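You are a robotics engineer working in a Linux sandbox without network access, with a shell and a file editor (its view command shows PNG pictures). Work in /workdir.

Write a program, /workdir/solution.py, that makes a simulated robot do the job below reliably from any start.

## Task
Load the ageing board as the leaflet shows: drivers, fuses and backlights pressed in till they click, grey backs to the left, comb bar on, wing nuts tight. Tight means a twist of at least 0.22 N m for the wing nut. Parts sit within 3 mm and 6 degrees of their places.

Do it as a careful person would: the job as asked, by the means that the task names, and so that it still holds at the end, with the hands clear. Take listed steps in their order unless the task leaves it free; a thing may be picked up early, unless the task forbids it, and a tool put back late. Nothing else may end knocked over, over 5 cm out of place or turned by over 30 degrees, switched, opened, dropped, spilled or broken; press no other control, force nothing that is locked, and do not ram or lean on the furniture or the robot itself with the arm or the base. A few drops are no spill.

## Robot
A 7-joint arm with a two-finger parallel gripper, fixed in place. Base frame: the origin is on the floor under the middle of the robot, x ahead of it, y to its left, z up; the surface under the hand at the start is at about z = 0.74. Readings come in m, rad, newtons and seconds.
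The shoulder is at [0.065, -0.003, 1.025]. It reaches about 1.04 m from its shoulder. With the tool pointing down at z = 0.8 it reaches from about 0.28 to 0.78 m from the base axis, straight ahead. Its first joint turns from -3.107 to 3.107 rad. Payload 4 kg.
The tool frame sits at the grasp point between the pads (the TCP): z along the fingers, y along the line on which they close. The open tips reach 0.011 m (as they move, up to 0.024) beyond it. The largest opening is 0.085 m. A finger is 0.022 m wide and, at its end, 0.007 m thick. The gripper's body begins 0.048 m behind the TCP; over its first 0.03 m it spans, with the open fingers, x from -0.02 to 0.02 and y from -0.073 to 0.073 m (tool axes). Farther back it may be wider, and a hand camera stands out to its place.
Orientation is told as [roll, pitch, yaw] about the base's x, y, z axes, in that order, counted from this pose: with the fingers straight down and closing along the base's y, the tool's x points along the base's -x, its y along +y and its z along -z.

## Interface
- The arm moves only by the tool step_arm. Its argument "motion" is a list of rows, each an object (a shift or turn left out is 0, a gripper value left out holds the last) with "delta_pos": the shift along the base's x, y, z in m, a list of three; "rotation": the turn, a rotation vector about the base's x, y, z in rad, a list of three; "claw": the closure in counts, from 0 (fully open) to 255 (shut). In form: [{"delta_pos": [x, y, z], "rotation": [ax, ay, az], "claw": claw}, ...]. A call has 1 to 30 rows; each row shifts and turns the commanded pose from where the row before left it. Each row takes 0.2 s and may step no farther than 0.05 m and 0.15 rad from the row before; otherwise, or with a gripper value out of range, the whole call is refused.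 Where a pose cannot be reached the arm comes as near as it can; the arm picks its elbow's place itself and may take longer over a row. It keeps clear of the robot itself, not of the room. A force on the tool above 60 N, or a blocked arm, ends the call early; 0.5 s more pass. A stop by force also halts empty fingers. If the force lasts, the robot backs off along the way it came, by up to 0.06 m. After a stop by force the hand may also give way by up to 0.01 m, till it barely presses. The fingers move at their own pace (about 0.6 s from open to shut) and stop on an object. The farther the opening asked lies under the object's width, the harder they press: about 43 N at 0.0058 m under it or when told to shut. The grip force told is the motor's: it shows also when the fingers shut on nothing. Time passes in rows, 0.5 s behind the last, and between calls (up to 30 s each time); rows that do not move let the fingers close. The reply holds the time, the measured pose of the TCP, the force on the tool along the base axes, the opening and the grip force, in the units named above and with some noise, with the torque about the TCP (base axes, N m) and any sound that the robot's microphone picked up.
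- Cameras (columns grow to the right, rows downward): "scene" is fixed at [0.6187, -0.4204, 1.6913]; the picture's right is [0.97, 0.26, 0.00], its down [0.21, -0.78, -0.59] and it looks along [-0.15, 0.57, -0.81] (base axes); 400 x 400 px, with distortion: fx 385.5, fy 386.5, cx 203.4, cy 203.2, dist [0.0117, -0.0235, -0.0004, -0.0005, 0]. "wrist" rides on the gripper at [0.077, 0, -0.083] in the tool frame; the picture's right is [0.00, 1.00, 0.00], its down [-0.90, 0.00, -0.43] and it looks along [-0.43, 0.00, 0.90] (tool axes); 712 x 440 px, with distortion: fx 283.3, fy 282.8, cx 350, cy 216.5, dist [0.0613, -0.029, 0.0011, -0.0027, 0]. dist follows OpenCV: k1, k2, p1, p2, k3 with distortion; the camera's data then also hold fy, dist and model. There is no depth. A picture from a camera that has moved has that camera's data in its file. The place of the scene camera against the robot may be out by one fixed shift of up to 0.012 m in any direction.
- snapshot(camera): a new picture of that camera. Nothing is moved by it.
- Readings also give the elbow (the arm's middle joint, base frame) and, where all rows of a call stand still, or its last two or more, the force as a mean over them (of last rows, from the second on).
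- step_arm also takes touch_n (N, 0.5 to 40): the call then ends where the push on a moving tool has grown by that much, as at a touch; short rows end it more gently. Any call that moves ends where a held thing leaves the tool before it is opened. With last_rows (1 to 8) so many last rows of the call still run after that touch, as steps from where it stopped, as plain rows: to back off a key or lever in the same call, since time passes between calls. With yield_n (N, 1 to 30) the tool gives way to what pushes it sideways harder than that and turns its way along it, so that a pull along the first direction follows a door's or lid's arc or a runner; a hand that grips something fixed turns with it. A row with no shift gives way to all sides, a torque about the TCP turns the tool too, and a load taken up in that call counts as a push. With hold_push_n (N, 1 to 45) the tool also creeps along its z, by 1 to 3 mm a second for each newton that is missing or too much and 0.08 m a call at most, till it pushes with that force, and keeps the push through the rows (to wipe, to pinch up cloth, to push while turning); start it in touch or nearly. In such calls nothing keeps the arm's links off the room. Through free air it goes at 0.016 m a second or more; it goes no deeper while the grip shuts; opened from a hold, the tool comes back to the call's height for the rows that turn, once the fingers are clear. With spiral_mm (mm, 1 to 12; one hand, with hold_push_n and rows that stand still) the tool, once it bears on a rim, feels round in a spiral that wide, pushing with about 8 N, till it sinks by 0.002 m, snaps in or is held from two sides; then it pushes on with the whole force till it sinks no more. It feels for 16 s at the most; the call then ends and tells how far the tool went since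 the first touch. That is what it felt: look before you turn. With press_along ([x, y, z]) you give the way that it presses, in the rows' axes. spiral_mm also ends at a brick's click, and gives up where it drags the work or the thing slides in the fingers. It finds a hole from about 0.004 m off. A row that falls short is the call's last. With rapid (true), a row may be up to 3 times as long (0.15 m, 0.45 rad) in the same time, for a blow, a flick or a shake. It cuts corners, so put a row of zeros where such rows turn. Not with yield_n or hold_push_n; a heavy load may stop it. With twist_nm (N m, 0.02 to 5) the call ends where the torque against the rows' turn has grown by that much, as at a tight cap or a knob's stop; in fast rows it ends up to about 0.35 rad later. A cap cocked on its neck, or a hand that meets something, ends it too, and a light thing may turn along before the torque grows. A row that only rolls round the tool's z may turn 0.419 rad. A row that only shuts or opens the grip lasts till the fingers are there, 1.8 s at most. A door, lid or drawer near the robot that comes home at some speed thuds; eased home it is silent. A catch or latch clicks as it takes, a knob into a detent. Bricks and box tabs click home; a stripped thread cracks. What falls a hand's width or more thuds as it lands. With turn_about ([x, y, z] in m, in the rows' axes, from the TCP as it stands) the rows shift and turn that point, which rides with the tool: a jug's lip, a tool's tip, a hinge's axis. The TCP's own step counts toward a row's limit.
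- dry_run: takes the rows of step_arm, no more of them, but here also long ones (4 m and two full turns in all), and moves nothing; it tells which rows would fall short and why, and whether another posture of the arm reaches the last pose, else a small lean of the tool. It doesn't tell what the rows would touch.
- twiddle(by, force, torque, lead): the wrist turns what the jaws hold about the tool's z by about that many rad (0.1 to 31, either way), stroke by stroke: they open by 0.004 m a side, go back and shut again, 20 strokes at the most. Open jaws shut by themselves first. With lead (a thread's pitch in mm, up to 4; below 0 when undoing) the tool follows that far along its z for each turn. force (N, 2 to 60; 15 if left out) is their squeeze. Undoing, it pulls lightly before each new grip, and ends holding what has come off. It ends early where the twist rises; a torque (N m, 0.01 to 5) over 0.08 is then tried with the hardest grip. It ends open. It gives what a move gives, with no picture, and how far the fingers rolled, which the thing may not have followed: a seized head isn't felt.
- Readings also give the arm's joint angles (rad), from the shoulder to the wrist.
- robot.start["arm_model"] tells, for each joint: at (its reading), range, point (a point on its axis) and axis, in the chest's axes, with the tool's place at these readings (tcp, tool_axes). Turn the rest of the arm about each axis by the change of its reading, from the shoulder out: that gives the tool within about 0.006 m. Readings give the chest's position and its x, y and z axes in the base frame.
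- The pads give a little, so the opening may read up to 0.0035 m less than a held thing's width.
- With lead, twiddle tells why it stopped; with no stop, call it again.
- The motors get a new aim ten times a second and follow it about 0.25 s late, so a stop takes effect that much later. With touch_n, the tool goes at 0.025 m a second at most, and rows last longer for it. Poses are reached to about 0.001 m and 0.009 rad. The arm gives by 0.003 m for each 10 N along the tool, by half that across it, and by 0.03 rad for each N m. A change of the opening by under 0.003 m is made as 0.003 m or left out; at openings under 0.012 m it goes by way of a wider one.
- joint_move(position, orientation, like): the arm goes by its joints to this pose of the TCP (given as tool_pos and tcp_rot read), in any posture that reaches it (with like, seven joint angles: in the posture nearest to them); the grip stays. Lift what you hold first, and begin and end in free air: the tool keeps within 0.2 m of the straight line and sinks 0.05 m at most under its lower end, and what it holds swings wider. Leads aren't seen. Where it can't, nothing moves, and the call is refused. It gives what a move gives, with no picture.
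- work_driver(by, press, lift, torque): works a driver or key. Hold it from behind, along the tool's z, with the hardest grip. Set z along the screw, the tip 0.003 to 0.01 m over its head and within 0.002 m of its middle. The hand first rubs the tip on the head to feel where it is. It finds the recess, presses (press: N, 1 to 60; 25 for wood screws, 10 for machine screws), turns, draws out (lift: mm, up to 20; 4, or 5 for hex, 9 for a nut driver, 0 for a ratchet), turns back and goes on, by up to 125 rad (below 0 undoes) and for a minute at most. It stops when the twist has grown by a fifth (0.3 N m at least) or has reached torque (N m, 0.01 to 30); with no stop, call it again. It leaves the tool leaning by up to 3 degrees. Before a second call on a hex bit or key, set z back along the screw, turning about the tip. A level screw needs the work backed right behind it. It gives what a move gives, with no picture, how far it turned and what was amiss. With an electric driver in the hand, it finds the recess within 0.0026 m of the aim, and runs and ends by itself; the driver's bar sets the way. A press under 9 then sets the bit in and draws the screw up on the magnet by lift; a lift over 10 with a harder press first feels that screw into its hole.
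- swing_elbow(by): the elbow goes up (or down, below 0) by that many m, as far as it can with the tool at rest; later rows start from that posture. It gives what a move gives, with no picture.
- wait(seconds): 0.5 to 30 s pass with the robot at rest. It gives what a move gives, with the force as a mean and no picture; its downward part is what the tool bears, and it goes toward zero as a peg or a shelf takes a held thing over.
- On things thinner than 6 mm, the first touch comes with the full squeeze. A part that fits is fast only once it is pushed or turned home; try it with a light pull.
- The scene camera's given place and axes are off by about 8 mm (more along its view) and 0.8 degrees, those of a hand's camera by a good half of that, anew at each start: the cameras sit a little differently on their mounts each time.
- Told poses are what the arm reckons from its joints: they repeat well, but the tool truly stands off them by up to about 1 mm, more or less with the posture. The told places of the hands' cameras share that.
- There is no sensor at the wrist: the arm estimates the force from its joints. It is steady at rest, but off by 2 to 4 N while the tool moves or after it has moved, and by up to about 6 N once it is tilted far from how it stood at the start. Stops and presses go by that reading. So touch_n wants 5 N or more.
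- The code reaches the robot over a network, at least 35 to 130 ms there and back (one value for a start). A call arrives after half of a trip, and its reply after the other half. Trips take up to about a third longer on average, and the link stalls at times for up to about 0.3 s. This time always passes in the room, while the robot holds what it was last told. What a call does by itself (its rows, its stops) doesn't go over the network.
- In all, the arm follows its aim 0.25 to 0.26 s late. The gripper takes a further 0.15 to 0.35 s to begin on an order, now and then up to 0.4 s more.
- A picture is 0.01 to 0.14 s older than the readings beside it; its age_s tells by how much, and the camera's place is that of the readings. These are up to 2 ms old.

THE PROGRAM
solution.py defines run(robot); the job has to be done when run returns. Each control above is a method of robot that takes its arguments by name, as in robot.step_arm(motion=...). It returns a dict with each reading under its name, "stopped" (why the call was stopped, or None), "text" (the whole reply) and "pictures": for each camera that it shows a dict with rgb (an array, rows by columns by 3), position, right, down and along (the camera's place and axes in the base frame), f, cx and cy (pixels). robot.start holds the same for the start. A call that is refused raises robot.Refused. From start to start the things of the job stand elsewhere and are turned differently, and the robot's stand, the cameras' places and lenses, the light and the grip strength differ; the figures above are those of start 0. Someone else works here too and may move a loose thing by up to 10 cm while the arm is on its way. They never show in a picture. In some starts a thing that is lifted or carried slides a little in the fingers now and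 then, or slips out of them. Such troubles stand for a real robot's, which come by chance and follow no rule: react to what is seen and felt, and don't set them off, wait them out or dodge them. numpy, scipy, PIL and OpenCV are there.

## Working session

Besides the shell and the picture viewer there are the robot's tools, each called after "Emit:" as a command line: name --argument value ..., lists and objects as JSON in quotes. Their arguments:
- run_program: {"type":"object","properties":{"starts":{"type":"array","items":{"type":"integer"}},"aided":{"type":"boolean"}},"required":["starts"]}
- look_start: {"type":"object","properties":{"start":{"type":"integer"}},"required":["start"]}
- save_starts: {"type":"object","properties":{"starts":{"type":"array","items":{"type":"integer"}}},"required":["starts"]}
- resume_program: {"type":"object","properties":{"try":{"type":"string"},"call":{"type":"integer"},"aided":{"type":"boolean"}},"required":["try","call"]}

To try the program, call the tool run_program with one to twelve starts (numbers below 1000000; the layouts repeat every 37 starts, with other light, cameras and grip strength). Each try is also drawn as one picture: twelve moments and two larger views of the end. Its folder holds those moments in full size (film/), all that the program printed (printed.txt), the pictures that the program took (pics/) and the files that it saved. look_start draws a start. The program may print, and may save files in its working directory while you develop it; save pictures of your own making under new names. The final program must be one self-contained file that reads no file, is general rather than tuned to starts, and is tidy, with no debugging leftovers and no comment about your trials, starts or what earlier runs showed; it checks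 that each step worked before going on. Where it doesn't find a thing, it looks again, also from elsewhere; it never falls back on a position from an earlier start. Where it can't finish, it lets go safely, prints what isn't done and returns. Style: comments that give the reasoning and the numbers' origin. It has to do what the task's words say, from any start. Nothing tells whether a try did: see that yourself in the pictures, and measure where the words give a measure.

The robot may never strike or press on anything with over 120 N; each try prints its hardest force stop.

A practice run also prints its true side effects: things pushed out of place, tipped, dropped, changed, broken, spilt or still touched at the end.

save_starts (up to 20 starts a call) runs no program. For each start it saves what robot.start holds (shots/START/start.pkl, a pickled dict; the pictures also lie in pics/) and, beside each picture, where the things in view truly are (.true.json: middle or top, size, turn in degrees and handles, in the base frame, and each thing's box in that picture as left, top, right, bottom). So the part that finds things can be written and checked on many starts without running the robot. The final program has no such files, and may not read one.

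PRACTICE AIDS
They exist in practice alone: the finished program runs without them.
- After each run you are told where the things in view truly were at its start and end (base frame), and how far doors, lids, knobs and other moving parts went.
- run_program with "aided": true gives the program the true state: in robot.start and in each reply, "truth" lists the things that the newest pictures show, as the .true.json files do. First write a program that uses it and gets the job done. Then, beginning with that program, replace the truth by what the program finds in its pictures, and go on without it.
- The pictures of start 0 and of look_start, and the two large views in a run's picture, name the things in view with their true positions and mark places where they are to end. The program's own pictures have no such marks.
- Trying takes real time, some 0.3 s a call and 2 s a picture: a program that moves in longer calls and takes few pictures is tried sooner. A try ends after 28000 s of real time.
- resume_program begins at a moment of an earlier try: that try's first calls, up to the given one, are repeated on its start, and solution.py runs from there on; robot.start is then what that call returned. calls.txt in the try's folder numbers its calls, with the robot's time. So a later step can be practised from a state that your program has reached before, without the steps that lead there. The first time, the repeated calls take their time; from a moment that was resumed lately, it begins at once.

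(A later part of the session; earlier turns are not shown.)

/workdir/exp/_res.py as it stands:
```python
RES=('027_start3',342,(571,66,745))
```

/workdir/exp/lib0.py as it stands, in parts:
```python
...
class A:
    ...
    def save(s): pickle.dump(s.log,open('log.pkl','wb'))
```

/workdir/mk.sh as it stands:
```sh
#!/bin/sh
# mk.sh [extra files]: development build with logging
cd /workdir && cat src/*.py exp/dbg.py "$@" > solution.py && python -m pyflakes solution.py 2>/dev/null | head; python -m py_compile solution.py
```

View /workdir/runs/038_start163/film.png

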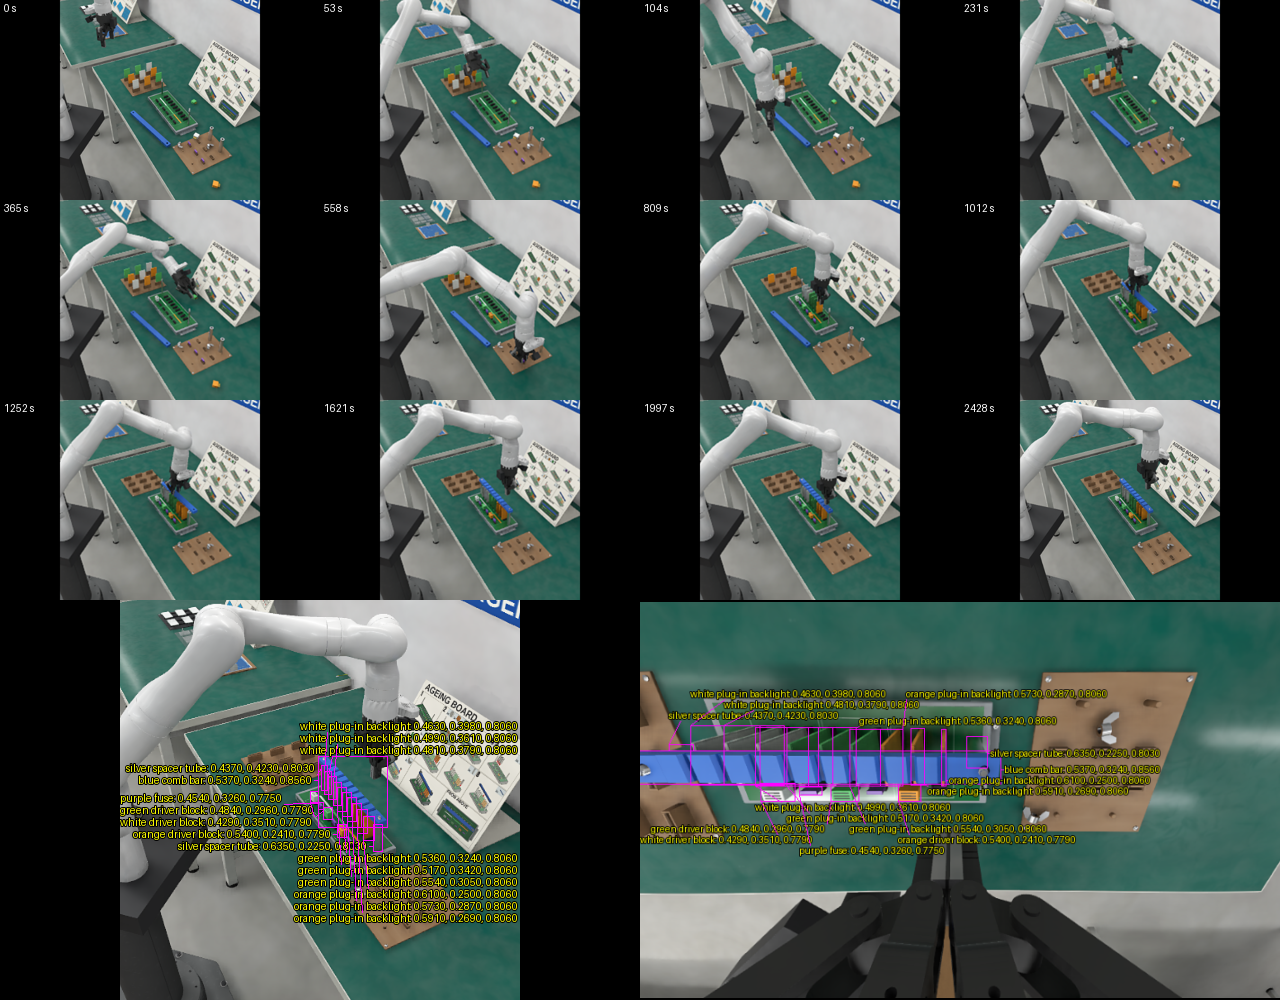

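```bash
cd /workdir && sed -n '/== comb bar/,$p' runs/038_start163/log.txt | sed -n '90,330p' | grep -v "^    #[0-9]* [0-9]* t=\|picture\|#in$\|push 2" | cut -c1-190 | head -90; ls runs/038_start163/pics | grep png | sed -n '/^5[3-9]\|^6\|^7[0-5]/p' | tr '\n' ' '
```

```text
  match #566 blue comb bar g=1 n=0 score 0.86 [536.4 322.4 855.4] [134.1   4.   -0.7]  (0.1s)
  ENTER blue comb bar [536.4 322.4 855.4] [134.1   4.   -0.7] (0.0s)
  plan comb bar w=24/34 d=5.6 yaw 103 lean -10 roll -0 -> HOME yaw -76 lean -6 at [536. 324. 843.] tilt 0 (0.2s)
  refit #573 comb bar share 0.89 moved [-1.8  2.  -0.1] rot [-0. -0. -0.]  (0.0s)
    #576 7{'touch_n': 12} t=1094 p=[534.1 324.9 887.7] e=[ 0.4 -0.  -0.3] er=[-0.1 -0.  -0.2] F=[-0.5  0.3  1.3] Tz=0.11 w=34.1 
  in_hand #583 foot d(tool)=[0. 0. 0.] rot [0. 0. 0.] share   (0.0s)
  board_near #583 d=[ 0.   0.4 -0.2] (0.0s)
  line_up tool home [534.9 325.8 875.6] (0.4s)
    #585 10{'touch_n': 7} t=1113 p=[535.6 326.  889.3] e=[ 0.7  0.2 20.7] er=[0.4 0.6 0.2] F=[-1.7 -0.2  2.7] Tz=0.3 w=24.0 ['touch']
    #586 5{'hold_push_n': 10, 'spiral_mm': 3} t=1120 p=[541.1 315.6 888.5] e=[  6.2 -10.2  -0.8] er=[ 0.2 -0.2 -0.8] F=[ 0.37 -1.2   7.97] Tz=0.14 w=24.0 ['the tool went since the first touc
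    #587 5{'touch_n': 7} t=1121 p=[540.  315.5 888.3] e=[-1.1 -0.1 19.7] er=[ 0.1  0.  -0. ] F=[ 0.7 -0.4  1.7] Tz=0.18 w=24.0 ['touch']
  sink False d=[  5.1 -10.3  12.7] (0.0s)
  seat comb bar False d=[  5.1 -10.3  12.7] (0.0s)
  in_hand #590 foot d(tool)=[0. 0. 0.] rot [0. 0. 0.] share   (0.0s)
  board_near #590 d=[0.1 0.2 0. ] (0.0s)
  line_up tool home [534.9 325.6 875.7] (0.1s)
    #592 10{'touch_n': 7} t=1128 p=[533.4 325.9 889.2] e=[-1.2  0.2 20.5] er=[-0.   0.2  0.2] F=[0.  0.2 2.1] Tz=0.2 w=24.0 ['touch']
    #593 5{'hold_push_n': 10, 'spiral_mm': 3} t=1135 p=[542.1 315.9 888. ] e=[ 7.5 -9.8 -1.2] er=[ 0.2 -0.1 -0.5] F=[ 0.25 -1.55  8.1 ] Tz=0.25 w=24.0 ['the tool went since the first touch: 
    #594 4{'touch_n': 7} t=1136 p=[541.1 315.3 888.1] e=[-1.  -0.6 19.4] er=[0. 0. 0.] F=[0.  0.8 0.9] Tz=0.22 w=24.0 ['touch']
  sink False d=[  6.2 -10.3  12.4] (0.0s)
  seat comb bar False d=[  6.2 -10.3  12.4] (0.0s)
  in_hand #597 foot d(tool)=[0. 0. 0.] rot [0. 0. 0.] share   (0.0s)
  board_near #597 d=[-0.1  0.2 -0.1] (0.0s)
  line_up tool home [534.8 325.6 875.6] (0.1s)
    #599 10{'touch_n': 7} t=1143 p=[535.3 325.8 888.6] e=[ 0.4  0.2 20. ] er=[ 0.  -0.1  0.1] F=[-0.6  0.6  1.5] Tz=0.14 w=24.0 ['touch']
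    #600 5{'hold_push_n': 10, 'spiral_mm': 3} t=1160 p=[534.5 322.5 887.2] e=[-0.4 -3.1 -1.4] er=[ 0.1 -0.4 -0.4] F=[-0.2  -0.22  7.84] Tz=0.48 w=24.0 ['the tool went since the first touch: 
    #601 4{'touch_n': 7} t=1162 p=[534.5 322.5 887.2] e=[ 0.   0.  18.6] er=[-0.2  0.2  0.4] F=[ 0.4 -0.2  0.3] Tz=0.22 w=24.0 ['touch']
  sink True d=[-0.3 -3.1 11.6] (0.0s)
    #602 28{'hold_push_n': 5} t=1168 p=[533.3 321.1 887.6] e=[-1.2 -1.4  0.4] er=[-0.6  0.5  0.3] F=[-0.3 -0.6  4.7] Tz=0.26 w=24.0 
    #603 5{'hold_push_n': 10} t=1170 p=[533.4 321.3 887.6] e=[-1.1 -1.2  2.2] er=[-0.6  0.4  0.4] F=[-1.56 -0.89  7.76] Tz=0.24 w=24.0 
  seat comb bar True d=[-1.4 -4.3 12. ] (0.0s)
    #611 8{'touch_n': 7} t=1184 p=[456.1 403.5 901.8] e=[-0.2  0.1 28.8] er=[-0.  0.  0.] F=[0.  0.4 3.7] Tz=0.18 w=0.0 ['touch']
  touch 20.8 (0.1s)
    #614 7{'touch_n': 7} t=1190 p=[615.7 245.3 885.9] e=[ 0.5  0.3 12.8] er=[0.1 0.  0.2] F=[ 0.6 -0.4  2.7] Tz=0.14 w=0.0 ['touch']
  touch 4.8 (0.0s)
  !! Job.secure: Trouble('the comb bar is not all the way down')
PRINT At the comb bar: the comb bar is not all the way down.
  recovered likely [536.  324.2 842.8] [-45.   -0.   -0.1] (0.0s)
  examine for blue comb bar at [536. 324. 850.]
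  match #618 blue comb bar g=1 n=0 score 0.87 [528.6 327.  856. ] [-44.9   4.    0.6]  (0.1s)
  ENTER blue comb bar [528.6 327.  856. ] [-44.9   4.    0.6] (0.0s)
  plan comb bar w=24/34 d=6.4 yaw 103 lean -5 roll 0 -> HOME yaw -76 lean -9 at [536. 324. 843.] tilt 0 (0.2s)
    #625 swing q=[ 0.61  0.71 -0.35  1.2   0.33  1.28  1.38]
  refit #626 comb bar share 1.00 moved [-0.4  0.1 -0.1] rot [-0.1 -0.2 -0. ]  (0.0s)
    #629 7{'touch_n': 12} t=1217 p=[528.5 326.1 887.4] e=[-0.2 -0.5 -0.5] er=[-0.   0.2  0. ] F=[0.2 0.  1.8] Tz=0.16 w=33.6 
  in_hand #636 foot d(tool)=[0. 0. 0.] rot [0. 0. 0.] share   (0.0s)
  board_near #636 d=[ 0.4 -0.  -0.1] (0.0s)
  line_up tool home [537.4 323.3 874.8] (0.2s)
    #638 10{'touch_n': 7} t=1234 p=[537.5 324.2 888.2] e=[ 0.2  0.8 20.4] er=[-0.5 -0.5 -0.3] F=[-0.9 -0.2  2.3] Tz=0.06 w=24.0 ['touch']
    #639 5{'hold_push_n': 10, 'spiral_mm': 3} t=1252 p=[539.6 321.6 887. ] e=[ 2.3 -1.8 -1.2] er=[0.2 0.1 0.7] F=[-0.24  0.39  7.82] Tz=-0.05 w=24.0 ['the tool went since the first touch: [0
    #640 4{'touch_n': 7} t=1253 p=[539.3 321.4 887.2] e=[-0.3 -0.2 19.4] er=[-0.  -0.  -0.4] F=[-0.4  0.6  3. ] Tz=0.21 w=24.0 ['touch']
  sink False d=[ 1.9 -1.9 12.4] (0.0s)
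  seat comb bar False d=[ 1.9 -1.9 12.4] (0.0s)
  in_hand #643 foot d(tool)=[0. 0. 0.] rot [0. 0. 0.] share   (0.0s)
  board_near #643 d=[ 0.1 -0.1 -0.1] (0.0s)
  line_up tool home [537.2 323.2 874.8] (0.1s)
    #645 10{'touch_n': 7} t=1260 p=[536.9 323.2 887.1] e=[-0.1  0.1 19.3] er=[ 0.2 -0.  -0.5] F=[-0.3 -0.6  2.4] Tz=0.33 w=24.0 ['touch']
    #646 5{'hold_push_n': 10, 'spiral_mm': 3} t=1278 p=[539.2 321.7 886.6] e=[ 2.2 -1.4 -0.5] er=[ 0.4 -0.7  0. ] F=[-0.08  0.34  7.93] Tz=0.38 w=24.0 ['the tool went since the first touch: 
    #647 4{'touch_n': 7} t=1279 p=[538.4 321.4 886.6] e=[-0.8 -0.3 18.8] er=[-0.1  0.2 -0.1] F=[1.4 0.4 1.7] Tz=0.26 w=24.0 ['touch']
  sink True d=[ 1.2 -1.8 11.8] (0.0s)
    #648 28{'hold_push_n': 5} t=1285 p=[537.6 319.9 886.9] e=[-1.6 -1.8  0.3] er=[-0.3  0.8 -0.5] F=[ 0.  -0.2  3.1] Tz=0.09 w=24.0 
    #649 5{'hold_push_n': 10} t=1287 p=[537.5 320.4 886.9] e=[-1.7 -1.3  1.4] er=[-0.3  0.7 -0.5] F=[-1.02 -1.15  7.87] Tz=0.03 w=24.0 
  seat comb bar True d=[ 0.3 -2.8 12.1] (0.0s)
    #657 7{'touch_n': 7} t=1301 p=[456.8 403.5 886.1] e=[-0.   0.2 13.1] er=[-0.   0.   0.3] F=[0.  1.1 2. ] Tz=0.13 w=0.0 ['touch']
  touch 5.1 (0.1s)
    #661 7{'touch_n': 7} t=1309 p=[615.4 244.3 901.8] e=[ 0.2 -0.9 28.7] er=[-0.  -0.2 -0. ] F=[0.  0.6 2. ] Tz=0.04 w=0.0 ['touch']
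  touch 20.7 (0.0s)
  !! Job.secure: Trouble('the comb bar is not all the way down')
PRINT At the comb bar: the comb bar is not all the way down.
  recovered likely [536.  324.2 842.8] [135.    0.    0.1] (0.0s)
  examine for blue comb bar at [536. 324. 850.]
  match #665 blue comb bar g=1 n=0 score 0.87 [536.3 322.3 855.5] [134.5   4.1  -0.7]  (0.1s)
  ENTER blue comb bar [536.3 322.3 855.5] [134.5   4.1  -0.7] (0.0s)
  plan comb bar w=24/34 d=6.8 yaw -76 lean 0 roll -0 -> HOME yaw -76 lean -4 at [536. 324. 843.] tilt 0 (0.2s)
  refit #671 comb bar share 0.79 moved [0.1 0.1 0. ] rot [-0. -0. -0.]  (0.0s)
    #674 7{'touch_n': 12} t=1332 p=[535.6 322.6 886.1] e=[-0.  -0.2 -0.6] er=[0.  0.  0.1] F=[0.4 0.5 1.8] Tz=0.06 w=34.1 
  in_hand #680 foot d(tool)=[0. 0. 0.] rot [0. 0. 0.] share   (0.0s)
  board_near #680 d=[ 0.  0. -0.] (0.0s)
  line_up tool home [537.2 323.1 874.3] (0.2s)
    #682 10{'touch_n': 7} t=1343 p=[537.7 323.1 887.1] e=[ 0.6 -0.1 19.8] er=[-0.5 -0.6  0.1] F=[ 0.2 -0.6  1.2] Tz=0.22 w=24.0 ['touch']
    #683 5{'hold_push_n': 10, 'spiral_mm': 3} t=1351 p=[538.9 329.  887.4] e=[1.8 5.8 0.3] er=[-0.2 -0.3  0.1] F=[ 0.33 -0.68  7.86] Tz=0.09 w=24.0 ['the tool went since the first touch: [0.
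    #684 5{'touch_n': 7} t=1352 p=[538.9 328.4 887.5] e=[ 0.  -0.6 20.2] er=[0.1 0.1 0. ] F=[-0.7  0.6  1.5] Tz=0.15 w=24.0 ['touch']
  sink False d=[ 1.7  5.3 13.2] (0.0s)
  seat comb bar False d=[ 1.7  5.3 13.2] (0.0s)
  in_hand #687 foot d(tool)=[0. 0. 0.] rot [0. 0. 0.] share   (0.0s)
  board_near #687 d=[ 0.2 -0.3 -0.1] (0.0s)
  line_up tool home [537.3 322.7 874.3] (0.1s)
    #689 10{'touch_n': 7} t=1359 p=[537.3 322.2 886.9] e=[-0.1 -0.4 19.6] er=[0.1 0.1 0.1] F=[-0.1 -0.2  2.6] Tz=0.14 w=24.0 ['touch']
    #690 5{'hold_push_n': 10, 'spiral_mm': 3} t=1377 p=[536.4 321.1 886.5] e=[-1.  -1.5 -0.4] er=[ 0.4 -0.2  0.5] F=[-1.21  1.15  8.09] Tz=-0.03 w=24.0 ['the tool went since the first touch:
    #691 4{'touch_n': 7} t=1378 p=[536.3 320.7 886.8] e=[-0.1 -0.4 19.5] er=[-0.   0.  -0.1] F=[-0.9  1.2  3.3] Tz=0.19 w=24.0 ['touch']
531_wrist.png 540_wrist.png 545_wrist.png 549_wrist.png 556_wrist.png 562_wrist.png 565_wrist.png 574_wrist.png 576_wrist.png 578_wrist.png 580_wrist.png 589_wrist.png 597_wrist.png 620_wrist.png 622_wrist.png 624_wrist.png 627_wrist.png 637_wrist.png 645_wrist.png 652_wrist.png 674_wrist.png 676_wrist.png 678_wrist.png 682_wrist.png 692_wrist.png 700_wrist.png 722_wrist.png 725_wrist.png 727_wrist.png 729_wrist.png 738_wrist.png 745_wrist.png 754_wrist.png 
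```

```bash
cd /workdir && python - <<'EOF'
from PIL import Image
W=Image.new('RGB',(712*2,440*2))
for k,n in enumerate((565,576,580,589)):
    W.paste(Image.open('/workdir/runs/038_start163/pics/%d_wrist.png'%n),(712*(k%2),440*(k//2)))
W.save('/workdir/v/a.png')
EOF
```

```text
(no output)
```

View /workdir/v/a.png

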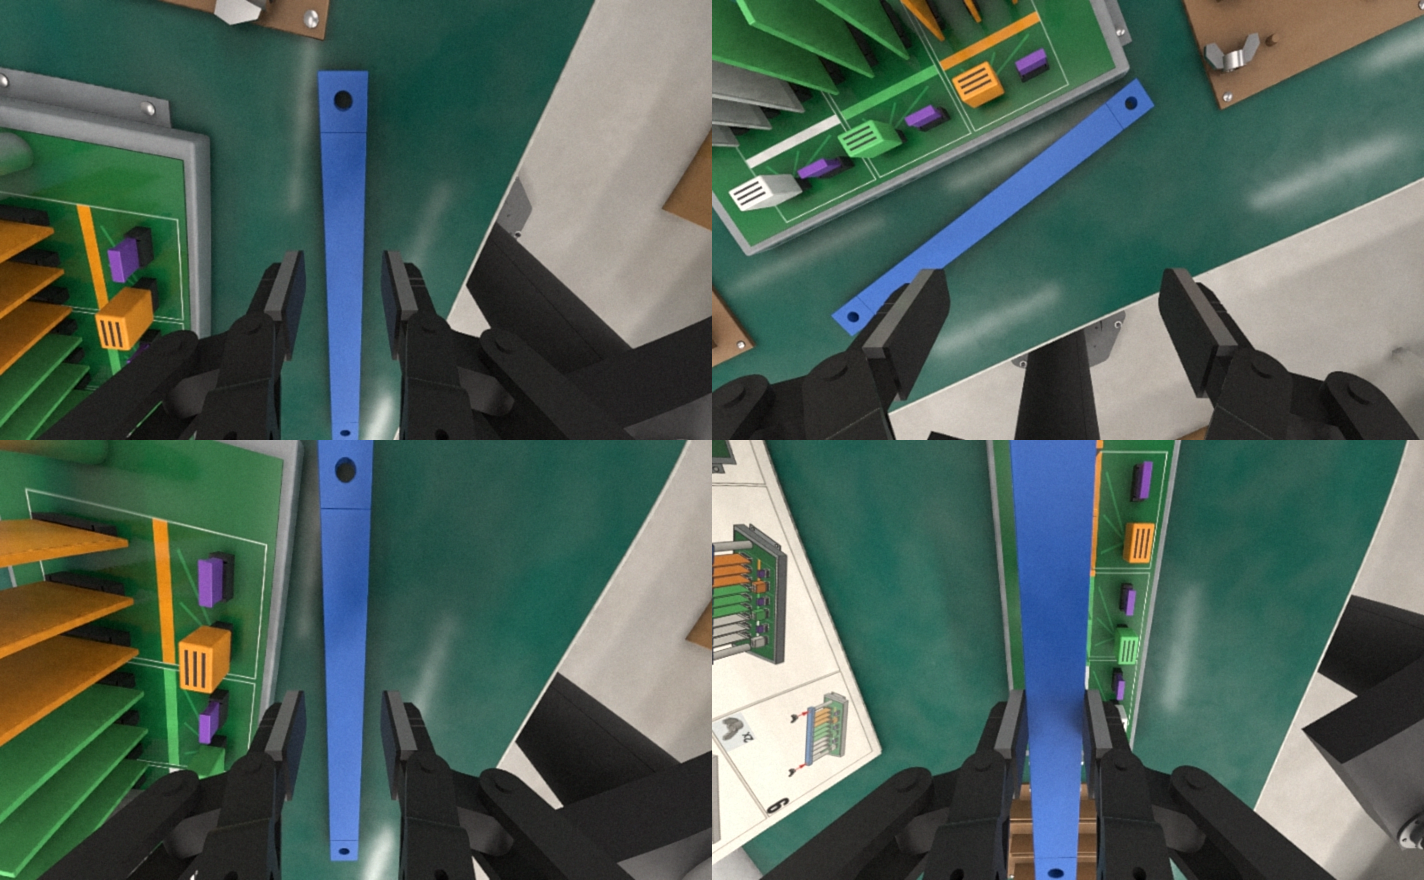

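```bash
cd /workdir && python - <<'EOF'
from PIL import Image
W=Image.new('RGB',(712*2,440*3))
for k,n in enumerate((622,627,637,652,676,682)):
    W.paste(Image.open('/workdir/runs/038_start163/pics/%d_wrist.png'%n),(712*(k%2),440*(k//2)))
W.save('/workdir/v/a.png')
EOF
cat exp/ins.py; for d in runs/03[2-8]*; do echo -n "${d#runs/} "; sed -n '/== comb bar/,/== left/p' $d/log.txt | grep -E "spiral|  sink|  touch " | sed -E 's/.*spiral_mm.*p=\[[^ ]+ +[^ ]+ +([0-9.]+).*/sp/; s/ \(.*//; s/ +/ /g' | head -8 | tr '\n' ' '; echo; done | cut -c1-170
```

```text
# ins.py kindword runs: each insertion attempt: picture, first touch height, outcome
import sys,re,glob
def attempts(word,pats):
  for pat in pats:
    for d in sorted(glob.glob('/workdir/runs/%s*'%pat)):
        t=open(d+'/log.txt').read()
        for sec in t.split('\n== ')[1:]:
            L=sec.split('\n')
            if word not in L[0]: continue
            w=None; k=0
            for l in L:
                if m:=re.match(r'  plan .* w=(\d+)/.*HOME yaw \S+ lean (\S+)',l): w=int(m[1]); lean=int(m[2]); k=0
                if m:=re.match(r'  in_hand #(\d+) foot d\(tool\)=\[(.*?)\] rot \[(.*?)\]',l): n=int(m[1]); dd=[float(x) for x in m[2].split()]
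                if m:=re.match(r'  line_up tool home \[(.*?)\]',l): z=float(m[1].split()[2]); first=None; sp=0; F=None; on=True
                if (m:=re.match(r"    #\d+ \d+\{'touch_n': 8\}.* p=\[(.*?)\]",l)): first=float(m[1].split()[2])-z
                if 'spiral_mm' in l and w: sp=locals().get('sp',0)+1
                if (m:=re.match(r'  push (\d+).*CLICK',l)) and not locals().get('F'): F=int(m[1])
                if m:=re.match(r'  seat .* (True|False) d=\[(.*?)\]',l):
                    yield dict(run=d.split('/')[-1],n=n,w=w,lean=lean,k=k,first=first,sp=sp,F=F,ok=m[1]=='True',d=[float(x) for x in m[2].split()],dd=dd); k+=1
if __name__=='__main__':
    A=list(attempts(sys.argv[1],sys.argv[2:])); print(len(A))
    import numpy as np
    print(np.histogram([a['first'] for a in A if a['first'] is not None],np.arange(-2,16))[0])
    for a in A:
        if a['sp'] or not a['ok'] or abs(a['d'][2])>2 or max(map(abs,a['dd']))>2: print(a['run'].replace('_start','s'),a['n'],'w',a['w'],'l',a['lean'],'k',a['k'],'first %.1f'%(a['first'] or 0),'sp',a['sp'],'F',a['F'],a['ok'],a['d'],a['dd'])
032_start114  sink True d=[0.1 0. 4.1]  touch 0.1  touch 0.4 
032_start118  sink True d=[0.4 0.4 2.3]  touch 0.4  touch -0.0 
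032_start120  sink True d=[ 0.5 0.1 -0. ]  touch 0.0  touch 0.1 
032_start121  sink True d=[0.3 0. 0.3]  touch -0.1  touch -0.3 
032_start125 
032_start127 sp  sink True d=[-1.9 1.7 -0. ]  touch 0.0  touch -0.1 
032_start129 
032_start132  sink True d=[0.5 0.5 0. ]  touch 0.4  touch 0.1 
033_start120  sink True d=[0.8 0.2 0.3]  touch -0.1  touch -0.2 
033_start124 
033_start125  sink True d=[-0.2 0.8 3.3]  touch 0.0  touch 0.3 
033_start129  sink True d=[0.3 0. 3.1]  touch 0.1  touch 0.1 
034_start123  sink True d=[-0.1 -0.4 3.1]  touch -0.2  touch -0.2 
034_start124  sink True d=[0.1 0.5 0.8]  touch -0.1  touch -0.1 
034_start126  sink True d=[ 0.5 0.2 -0.2]  touch 0.2  touch 0.0 
034_start128  sink True d=[ 0.4 0.2 -0.2]  touch 0.5  touch 0.2 
034_start130  sink True d=[ 0.7 -0.3 0.2]  touch -0.3  touch -0.2 
034_start131  sink True d=[0.7 0.3 2. ]  touch 0.1  touch 0.1 
034_start134  sink True d=[0.2 0.5 4.9]  touch 0.2  touch -0.0 
035_start117 
035_start126 
036_start148  sink True d=[0.8 0.6 0.6]  touch 0.0  touch 0.4 
036_start149  sink True d=[0.4 0.1 1.7]  touch 0.7  touch 0.3 
036_start150  sink True d=[0.5 0.3 0.7]  touch 0.1  touch -0.1 
036_start151  sink True d=[0.3 0.5 0.2]  touch -0.1  touch -0.4 
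036_start152  sink True d=[0.9 0.2 0.6]  touch -0.6  touch 0.2 
036_start153  sink True d=[0.4 0.3 0.1]  touch 0.0  touch -0.1 
036_start154  sink True d=[ 0.3 -0. 2.2]  touch -0.1  touch -0.3 
036_start155  sink True d=[ 0.2 -0.3 1.9]  touch 0.3  touch -0.0 
036_start156  sink True d=[ 0.4 -0.1 3.3]  touch 0.1  touch 0.0 
036_start157  sink True d=[0.4 0.1 3.9]  touch 0.8  touch -0.1 
036_start158  sink True d=[ 0.3 -0.5 1.5]  touch -0.1  touch -0.0 
036_start159  sink True d=[-0.3 0.6 2.6]  touch 0.1  touch 0.1 
037_start160  sink True d=[0.2 0.1 2.2]  touch -0.0  touch 0.0 
038_start161 sp  sink True d=[-0.8 -1.3 0.1]  touch -0.1  touch -0.2 
038_start162  sink True d=[0.3 0.8 2.4]  touch 0.1  touch -0.0 
038_start163 sp  sink False d=[ 2.2 -2.3 12.2] sp  sink True d=[ 1.9 -4.1 11.9]  touch 4.8  touch 20.7 sp  sink False d=[ 5.1 -10.3 12.7] 
038_start164  sink True d=[-0. -0.4 4.5]  touch 0.1  touch -0.1 
038_start165  sink True d=[0.3 0.5 0.6]  touch -0.1  touch -0.0 
038_start166  sink True d=[0.7 0.1 0.2]  touch 0.1  touch 0.1 
038_start167  sink True d=[0.1 0.9 0.3]  touch -0.1  touch -0.1 
038_start168  sink True d=[0.6 0.5 1.8]  touch 0.2  touch 0.1 
038_start169  sink True d=[0.3 0.4 1.2]  touch 0.4  touch -0.3 
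038_start170  sink True d=[ 0.2 -0.2 -0.1]  touch 0.1  touch 0.0 
038_start171  sink True d=[-0.1 0.5 2.2]  touch 0.4  touch 0.2 
```

View /workdir/v/a.png

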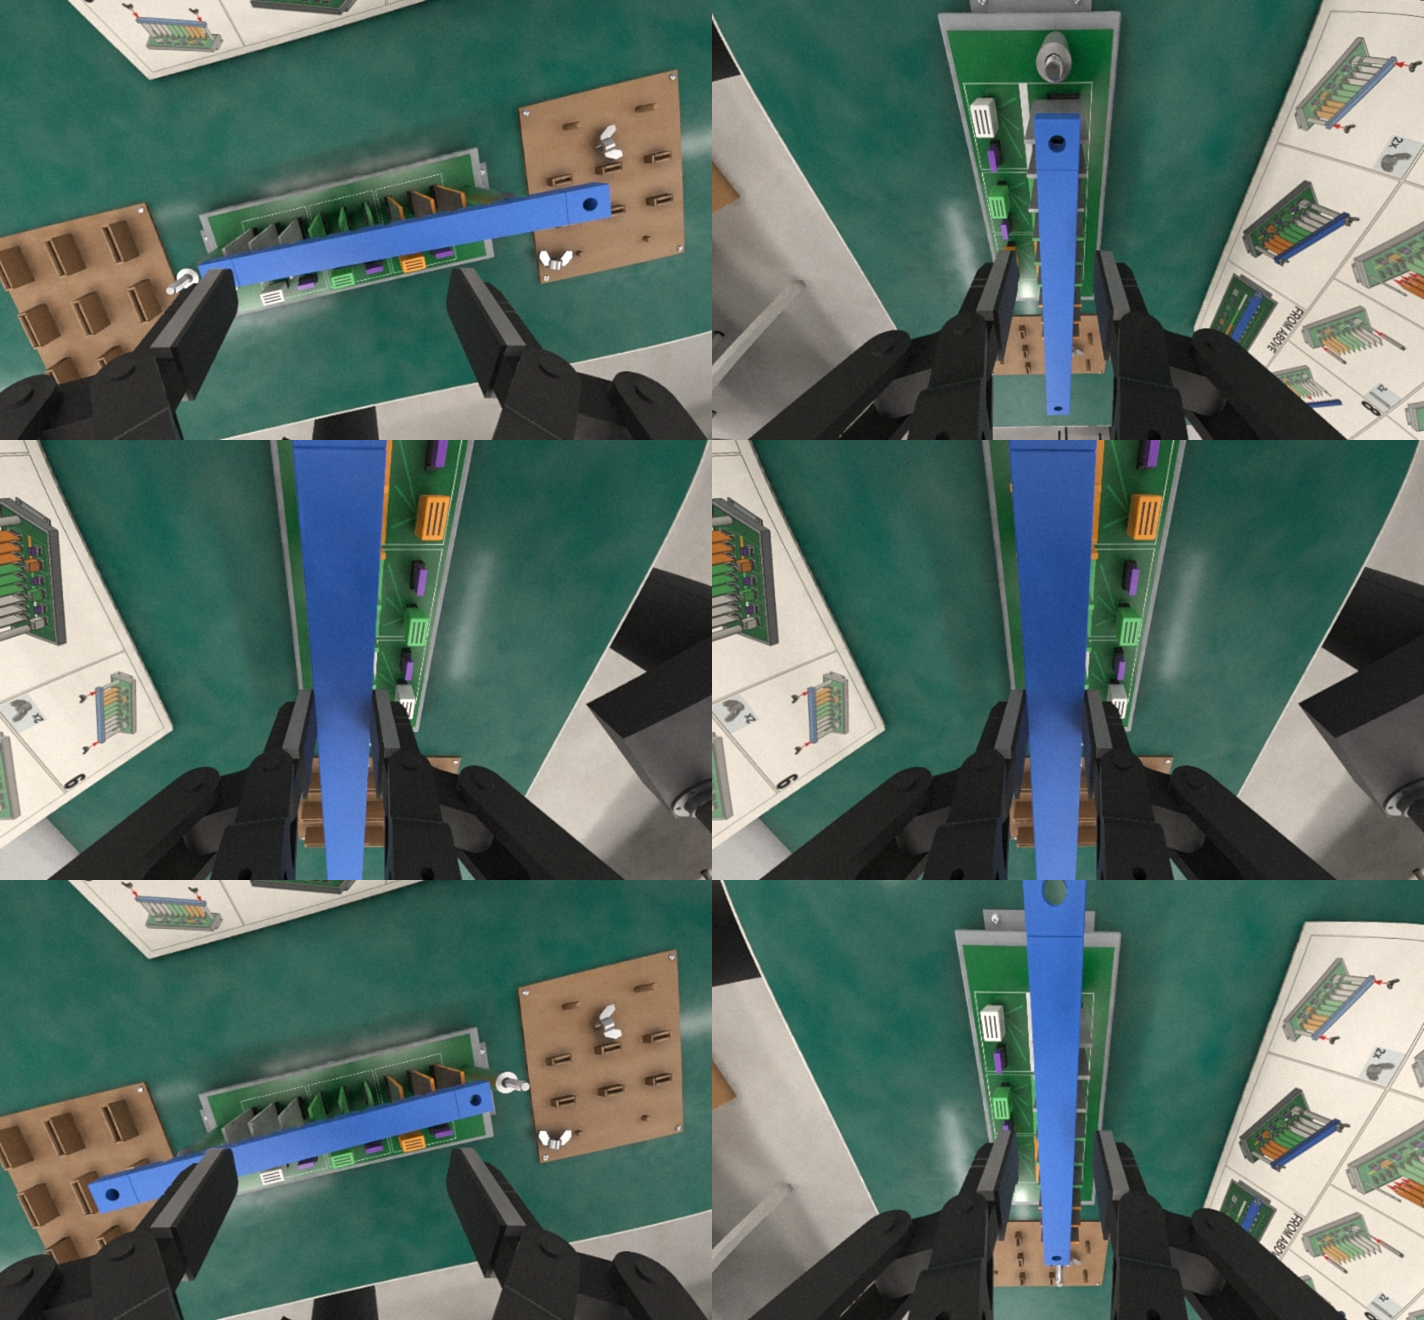

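```bash
cd /workdir && for d in runs/02[2-9]* runs/03[0-8]*; do [ -f $d/log.txt ] || continue; s=$(sed -n '/== comb bar/,/== left wing/p' $d/log.txt); [ -z "$s" ] && continue; echo "${d#runs/} $(grep -c 'held thing left' $d/log.txt) $(echo "$s" | grep -E '^PRINT' | head -2 | cut -c22-90 | tr '\n' '|')"; done | awk '{n++} NF>2{print} END{print n}'; cat exp/slips.py | head -30; cat exp/juggle.py; cat exp/_j.py
```

```text
038_start163 0 : the comb bar is not in the fingers as it should be.|: the comb bar is not all the way down.|
50
import re,glob,sys
for d in sorted(glob.glob('/workdir/runs/02[2-9]*')+glob.glob('/workdir/runs/0[3-9]*')):
    if len(sys.argv)>1 and not any(a in d for a in sys.argv[1:]): continue
    try: L=open(d+'/log.txt').read().split('\n')
    except: continue
    slot=None; g=None; picks=0; ev=[]
    for i,l in enumerate(L):
        if l.startswith('== '): slot=l[3:]
        if l.startswith('  plan') and 'NONE' not in l: picks+=1; g=None; shut=False
        m=re.match(r'    #(\d+) (\S+).* t=(\d+) p=\[(.*?)\].* w=(\S+)',l)
        if m and slot:
            if g is None and m[2].startswith('2') and len(m[2])==1: g=(int(m[1]),int(m[3]),[float(x) for x in m[4].split()])
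            if 'left the tool' in l and g:
                p=[float(x) for x in m[4].split()]
                ev.append('%s pick%d +%dcalls +%ds dxy=%.0f dz=%.0f'%(slot[:18],picks,int(m[1])-g[0],int(m[3])-g[1],((p[0]-g[2][0])**2+(p[1]-g[2][1])**2)**.5,p[2]-g[2][2]))
    print(d.split('/')[-1],'picks',picks,'|',' | '.join(ev))
# juggle harness: instead of inserting, drop the part somewhere, and fetch it again
JUG=globals().get('JUG',[(NUT,9),(FUSE,6),(CARD,6),(TUBE,2),(DRIVER,3)])
_rng=np.random.default_rng(int(time.time()*1000)%100000)
class _Dropped(Exception): pass
def _ins(self,slot,home):
    b,arm=self.bench,self.arm; part=self.part
    for _ in range(200):
        p=b.board(mm(_rng.uniform(-300,300),_rng.uniform(-150,110),0))
        if b.inland(p[None])[0]<0.1 or not 0.4<span(p)<0.8 or (b.height_under(p[None])[0]>b.table and _rng.random()<NEAR): continue
        R=hand_axes(heading(bearing(p)+_rng.uniform(-1.6,1.6)),_rng.uniform(-35,55)*DEG)
        tool=Pose(b.under(p)+UP*(_rng.uniform(0.06,0.11)+part.kind.radius),R)
        if self.mover.possible(tool,hand_boxes(0.06)+part.kind.boxes.at(self.held),b.obstacles(margin=0.015)): break
    self.carry(tool@self.held)
    d=heading(_rng.uniform(0,6.3))*0.004
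    arm.rows([{'delta_pos':d.tolist(),'claw':arm.claw(max(arm.width+8*MM,14*MM))}]+[{'delta_pos':d.tolist()}]*2+[arm.STILL]*2)
    note('  DROP j at %s'%((arm.pose@self.held).p*1e3).round())
    self.recover(part); raise _Dropped()
NEAR=0.85
Job.insert=_ins
def _work(self):
    self.eyes.survey(); slots=leaflet_steps(self.bench.zone_colours); self.undone=[s.name for s in slots]
    for part in self.bench.parts:
        if part.pose is None: self.eyes.find(part)
    for kind,count in JUG:
        slot=[s for s in slots if s.kind is kind][1]; fails=0
        spare=[p for p in self.bench.parts if (p.kind,p.colour)==(kind,slot.colour)]
        for p in spare[1:]: p.given_up=1
        for k in range(count):
            try: fails+=not self.load(slot)
            except _Dropped: pass
            if fails>1: break
        for p in spare:
            if p.pose is None: self.eyes.find(p)
    self.undone=[]
Job.work=_work
JUG=[(NUT,10)]
```

```bash
cd /workdir && python exp/slips.py 032 033 034 036 037 038 | sed -E 's/ \+[0-9]+calls \+[0-9]+s//g; s/ dxy=[0-9]+//g' | grep -v '| $' | cut -c1-260; for d in runs/03[2-8]*; do awk -v d=${d#runs/} '/^== /{s=$0} /not where it was|Job.pick: Trouble..the .* not in the fingers/{print d, s, substr($0,16,60)}' $d/log.txt | grep -v "At the" | grep -v " [a-z]*: the" ; done | cut -c1-130
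```

```text
032_start118 picks 28 | green driver pick4 dz=35 | left wing nut pick24 dz=0 | left wing nut pick25 dz=51
032_start120 picks 28 | right wing nut pick25 dz=46 | right wing nut pick27 dz=0
032_start121 picks 27 | left wing nut pick23 dz=1
032_start127 picks 28 | green driver pick4 dz=42
032_start129 picks 8 | green driver pick6 dz=162
032_start132 picks 30 | white driver pick4 dz=52
033_start120 picks 27 | orange backlight 3 pick19 dz=36
033_start129 picks 34 | green backlight 1 pick14 dz=36 | orange backlight 1 pick18 dz=35 | orange backlight 2 pick20 dz=35 | right wing nut pick28 dz=0 | right wing nut pick29 dz=0 | right wing nut pick30 dz=46
034_start123 picks 35 | green driver pick5 dz=50 | white backlight 1 pick15 dz=137 | white backlight 1 pick16 dz=67 | orange backlight 1 pick25 dz=35
034_start126 picks 36 | white driver pick1 dz=38 | green backlight 1 pick17 dz=32 | right wing nut pick33 dz=86
034_start131 picks 35 | white driver pick2 dz=49 | fuse of the orange pick12 dz=90
034_start134 picks 34 | white driver pick2 dz=47 | fuse of the white  pick10 dz=38 | white backlight 2 pick17 dz=44 | white backlight 3 pick19 dz=35 | green backlight 1 pick21 dz=35
036_start155 picks 31 | fuse of the green  pick8 dz=38 | white backlight 1 pick13 dz=43 | left spacer tube pick24 dz=34 | right wing nut pick30 dz=50
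036_start157 picks 29 | left wing nut pick24 dz=43
036_start158 picks 43 | green driver pick4 dz=105 | green driver pick6 dz=46 | fuse of the green  pick12 dz=37 | white backlight 3 pick19 dz=35 | green backlight 2 pick22 dz=74 | left spacer tube pick32 dz=84
037_start160 picks 31 | green driver pick3 dz=37 | green backlight 3 pick16 dz=36 | left wing nut pick25 dz=132 | left wing nut pick27 dz=47
038_start162 picks 37 | white backlight 2 pick15 dz=36 | orange backlight 2 pick22 dz=123
038_start168 picks 36 | fuse of the orange pick10 dz=35 | white backlight 1 pick12 dz=20 | white backlight 1 pick13 dz=34 | green backlight 1 pick18 dz=124 | right spacer tube pick28 dz=93
032_start118 == left wing nut Trouble('the wing nut is not in the fingers as it should be'
032_start121 == left wing nut Trouble('the wing nut is not in the fingers as it should be'
033_start129 == right wing nut Trouble('the wing nut is not in the fingers as it should be'
033_start129 == right wing nut Trouble('the wing nut is not in the fingers as it should be'
033_start129 == right wing nut Trouble('the wing nut is not in the fingers as it should be'
033_start129 == right wing nut Trouble('the wing nut is not in the fingers as it should be'
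034_start123 == white driver Trouble('the driver is not where it was')
036_start153 == left wing nut Trouble('the wing nut is not in the fingers as it should be'
036_start153 == right wing nut Trouble('the wing nut is not where it was')
036_start156 == white driver Trouble('the driver is not where it was')
036_start158 == orange backlight 1 Trouble('the backlight is not where it was')
036_start158 == orange backlight 1 ange backlight 1: the backlight is not where it was.
036_start158 == right wing nut Trouble('the wing nut is not where it was')
037_start160 == left wing nut Trouble('the wing nut is not in the fingers as it should be'
037_start160 == left wing nut Trouble('the wing nut is not in the fingers as it should be'
038_start162 == orange backlight 2 Trouble('the backlight is not where it was')
038_start162 == orange backlight 2 ange backlight 2: the backlight is not where it was.
038_start163 == comb bar Trouble('the comb bar is not in the fingers as it should be'
038_start165 == green driver Trouble('the driver is not where it was')
```

```bash
cd /workdir && cat rs.sh; ls exp; cat exp/resume.py 2>/dev/null; sed -n 1,60p exp/t43.py
```

```text
#!/bin/sh
# rs.sh RUN N [x,y,z of the lost part] [extra files]: build for resuming
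cd /workdir; r=$1; n=$2; l=$3; shift; shift; shift
echo "RES=('$r',$n${l:+,($l)})" > exp/_res.py; ./mk.sh exp/_res.py exp/resume.py "$@"
_j.py
_res.py
ba.py
cases.py
check.py
clicks.py
cmp.py
dbg.py
dev.py
dims.py
dims2.py
drop.py
e2.py
e3.py
e4.py
e5.py
e6.py
e_peck.py
e_prof.py
ins.py
juggle.py
leaf.py
lib0.py
mc.py
mc2.py
np.py
nutfit.py
nutstat.py
picks.py
rect.py
res.py
resume.py
shares.py
slips.py
sub.py
t1.py
t10.py
t11.py
t12.py
t13.py
t14.py
t15.py
t16.py
t17.py
t18.py
t19.py
t2.py
t20.py
t21.py
t22.py
t23.py
t24.py
t25.py
t26.py
t27.py
t28.py
t3.py
t30.py
t31.py
t32.py
t33.py
t34.py
t35.py
t36.py
t37.py
t38.py
t39.py
t4.py
t40.py
t41.py
t42.py
t43.py
t44.py
t45.py
t46.py
t47.py
t48.py
t49.py
t5.py
t50.py
t6.py
t7.py
t8.py
t9.py
tq.py
tq2.py
x1.py
x2.py
x3.py
x4.py
x5.py
# resume harness: RES=(run, picture number) must be defined before this file
def _ps(o): return None if o is None else Pose(o[1],o[2])
_K=Kinematics(pickle.load(open('/workdir/shots/%d/start.pkl'%(int(RES[0].split('start')[1])%37),'rb')))
Kinematics.__init__=lambda s,x:s.__dict__.update(_K.__dict__)
def _survey(self):
    e=[e for e in pickle.load(open(f'/workdir/runs/{RES[0]}/log.pkl','rb')) if e['n']<=RES[1]][-1]; b=self.bench
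    b.board,b.plate,b.rack,b.leaflet=map(_ps,e['fix']); b.table=e['table']; b.rim=e['rim']; b.zone_colours=e['zones']
    b.specks,b.speck_colours=e['specks'][0].astype(float),e['specks'][1].astype(int)
    KINDS={k.name:k for k in (DRIVER,FUSE,CARD,TUBE,BAR,NUT)}
    for name,col,pose,f in e['parts']:
        p=Part(KINDS[name],col,_ps(pose)); p.fitted=f; p.measured=f or p.kind in (DRIVER,BAR,NUT); b.parts.append(p)
        if p.pose is None and len(RES)>2: p.likely=pose_with(np.eye(3),p.kind.middle,mm(*RES[2]))
    self.mount=_ps(e['mount']); self.gain=e['gain']
    note('== white driver')
Eyes.survey=_survey
_ldr=Job.load
def _ldr2(self,slot):
    if any(p.fitted and p.kind is slot.kind and span(p.pose.p-(self.bench.board@slot.pose).p)<0.01 for p in self.bench.parts):
        self.undone.remove(slot.name); return True
    return _ldr(self,slot)
Job.load=_ldr2
# t43.py part/parts runs: replay examines offline (first triple only), print outcome; compare between versions
exec(open('/workdir/exp/dev.py').read())
def examines(run):
    out=[]; L=open(f'/workdir/runs/{run}/log.txt').read().split('\n'); likely=None
    for i,l in enumerate(L):
        m=re.match(r'  examine for (\w+) (.*) at \[(.*?)\]',l)
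        if not m: continue
        ns=[]; ent=None; lk=None
        for k in L[i+1:]:
            if k.startswith(('  examine','  plan','==','FAILED','  refit')): break
            if k.endswith('picture') and len(ns)<3: ns.append(int(k.split()[0][1:]))
            if k.startswith('  match') and ' g=1 ' in k and lk is None: lk=k
            if k.startswith('  ENTER'): ent=k; break
        if len(ns)==3: out.append((run,ns,m[1],m[2],np.array(m[3].split(),float)*MM,ent,lk))
    return out
def parse_pose(s):
    a,b=re.findall(r'\[(.*?)\]',s)[:2]
    return Pose(np.array(a.split(),float)*MM,Rotation.from_euler('ZYX',np.array(b.split(),float),degrees=True).as_matrix())
@functools.cache
def rim_of(run):
    es=[e for e in loadlog(run)]; k=next(i for i,e in enumerate(es) if e['fix'][3] is not None and len(e['specks'][0])); j=state(run,es[k]['n'])
    j.bench.find_rim([view_of(run,e,j.eyes.mount) for e in es[:k]]); return j.bench.rim
def replay(c,verbose=False):
    run,ns,col,name,pt,ent,lk=c; j=state(run,ns[0]); b=j.bench; views=[view_of(run,n) for n in ns]
    if hasattr(b,'find_rim'): b.rim=rim_of(run)
    part=[p for p in b.parts if (p.kind.name,p.colour)==(name,col) and p.pose is None][0]
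    got=[]; b.enter=lambda p,P: got.append((p,P)); calls=[views,[]]; j.eyes.look=lambda *a,**k: calls.pop(0)
    sc=[]; f=j.eyes.match
    def g(*a):
        r=f(*a); sc.append((r[0],a[2].kind.name,r[1]))
        if verbose: print('   %.2f'%r[0],a[2].kind.name,len(a[3]),pp(r[1]))
        return r
    j.eyes.match=g; t=time.time(); j.eyes.examine(part,pt)
    best=max(sc,key=lambda s:s[0]) if sc else (0,'',None)
    old=ent and parse_pose(ent); same=old and best[2] and np.linalg.norm(old(KINDS[best[1]].middle)-best[2](KINDS[best[1]].middle))<3*MM
    return '%s:%d %s | %s %.2f %s %s %.0fs'%(run.replace('_start','s'),ns[0],name,best[1],best[0],'same' if same else 'DIFF' if old else 'none','' if same or not best[2] else (best[2].p*1e3).round(),time.time()-t)
if __name__=='__main__':
    if ':' in sys.argv[1]:
        for a in sys.argv[1:]:
            run,n=a.split(':'); print(replay([c for c in examines(run.replace('s','_start')) if c[1][0]>=int(n)][0],True))
    else:
        k,n=map(int,sys.argv[1].split('/')); cs=[c for r in runs_of(*map(int,sys.argv[2:])) for c in examines(r)]
        for c in cs[k::n]: print(replay(c),flush=True)
```

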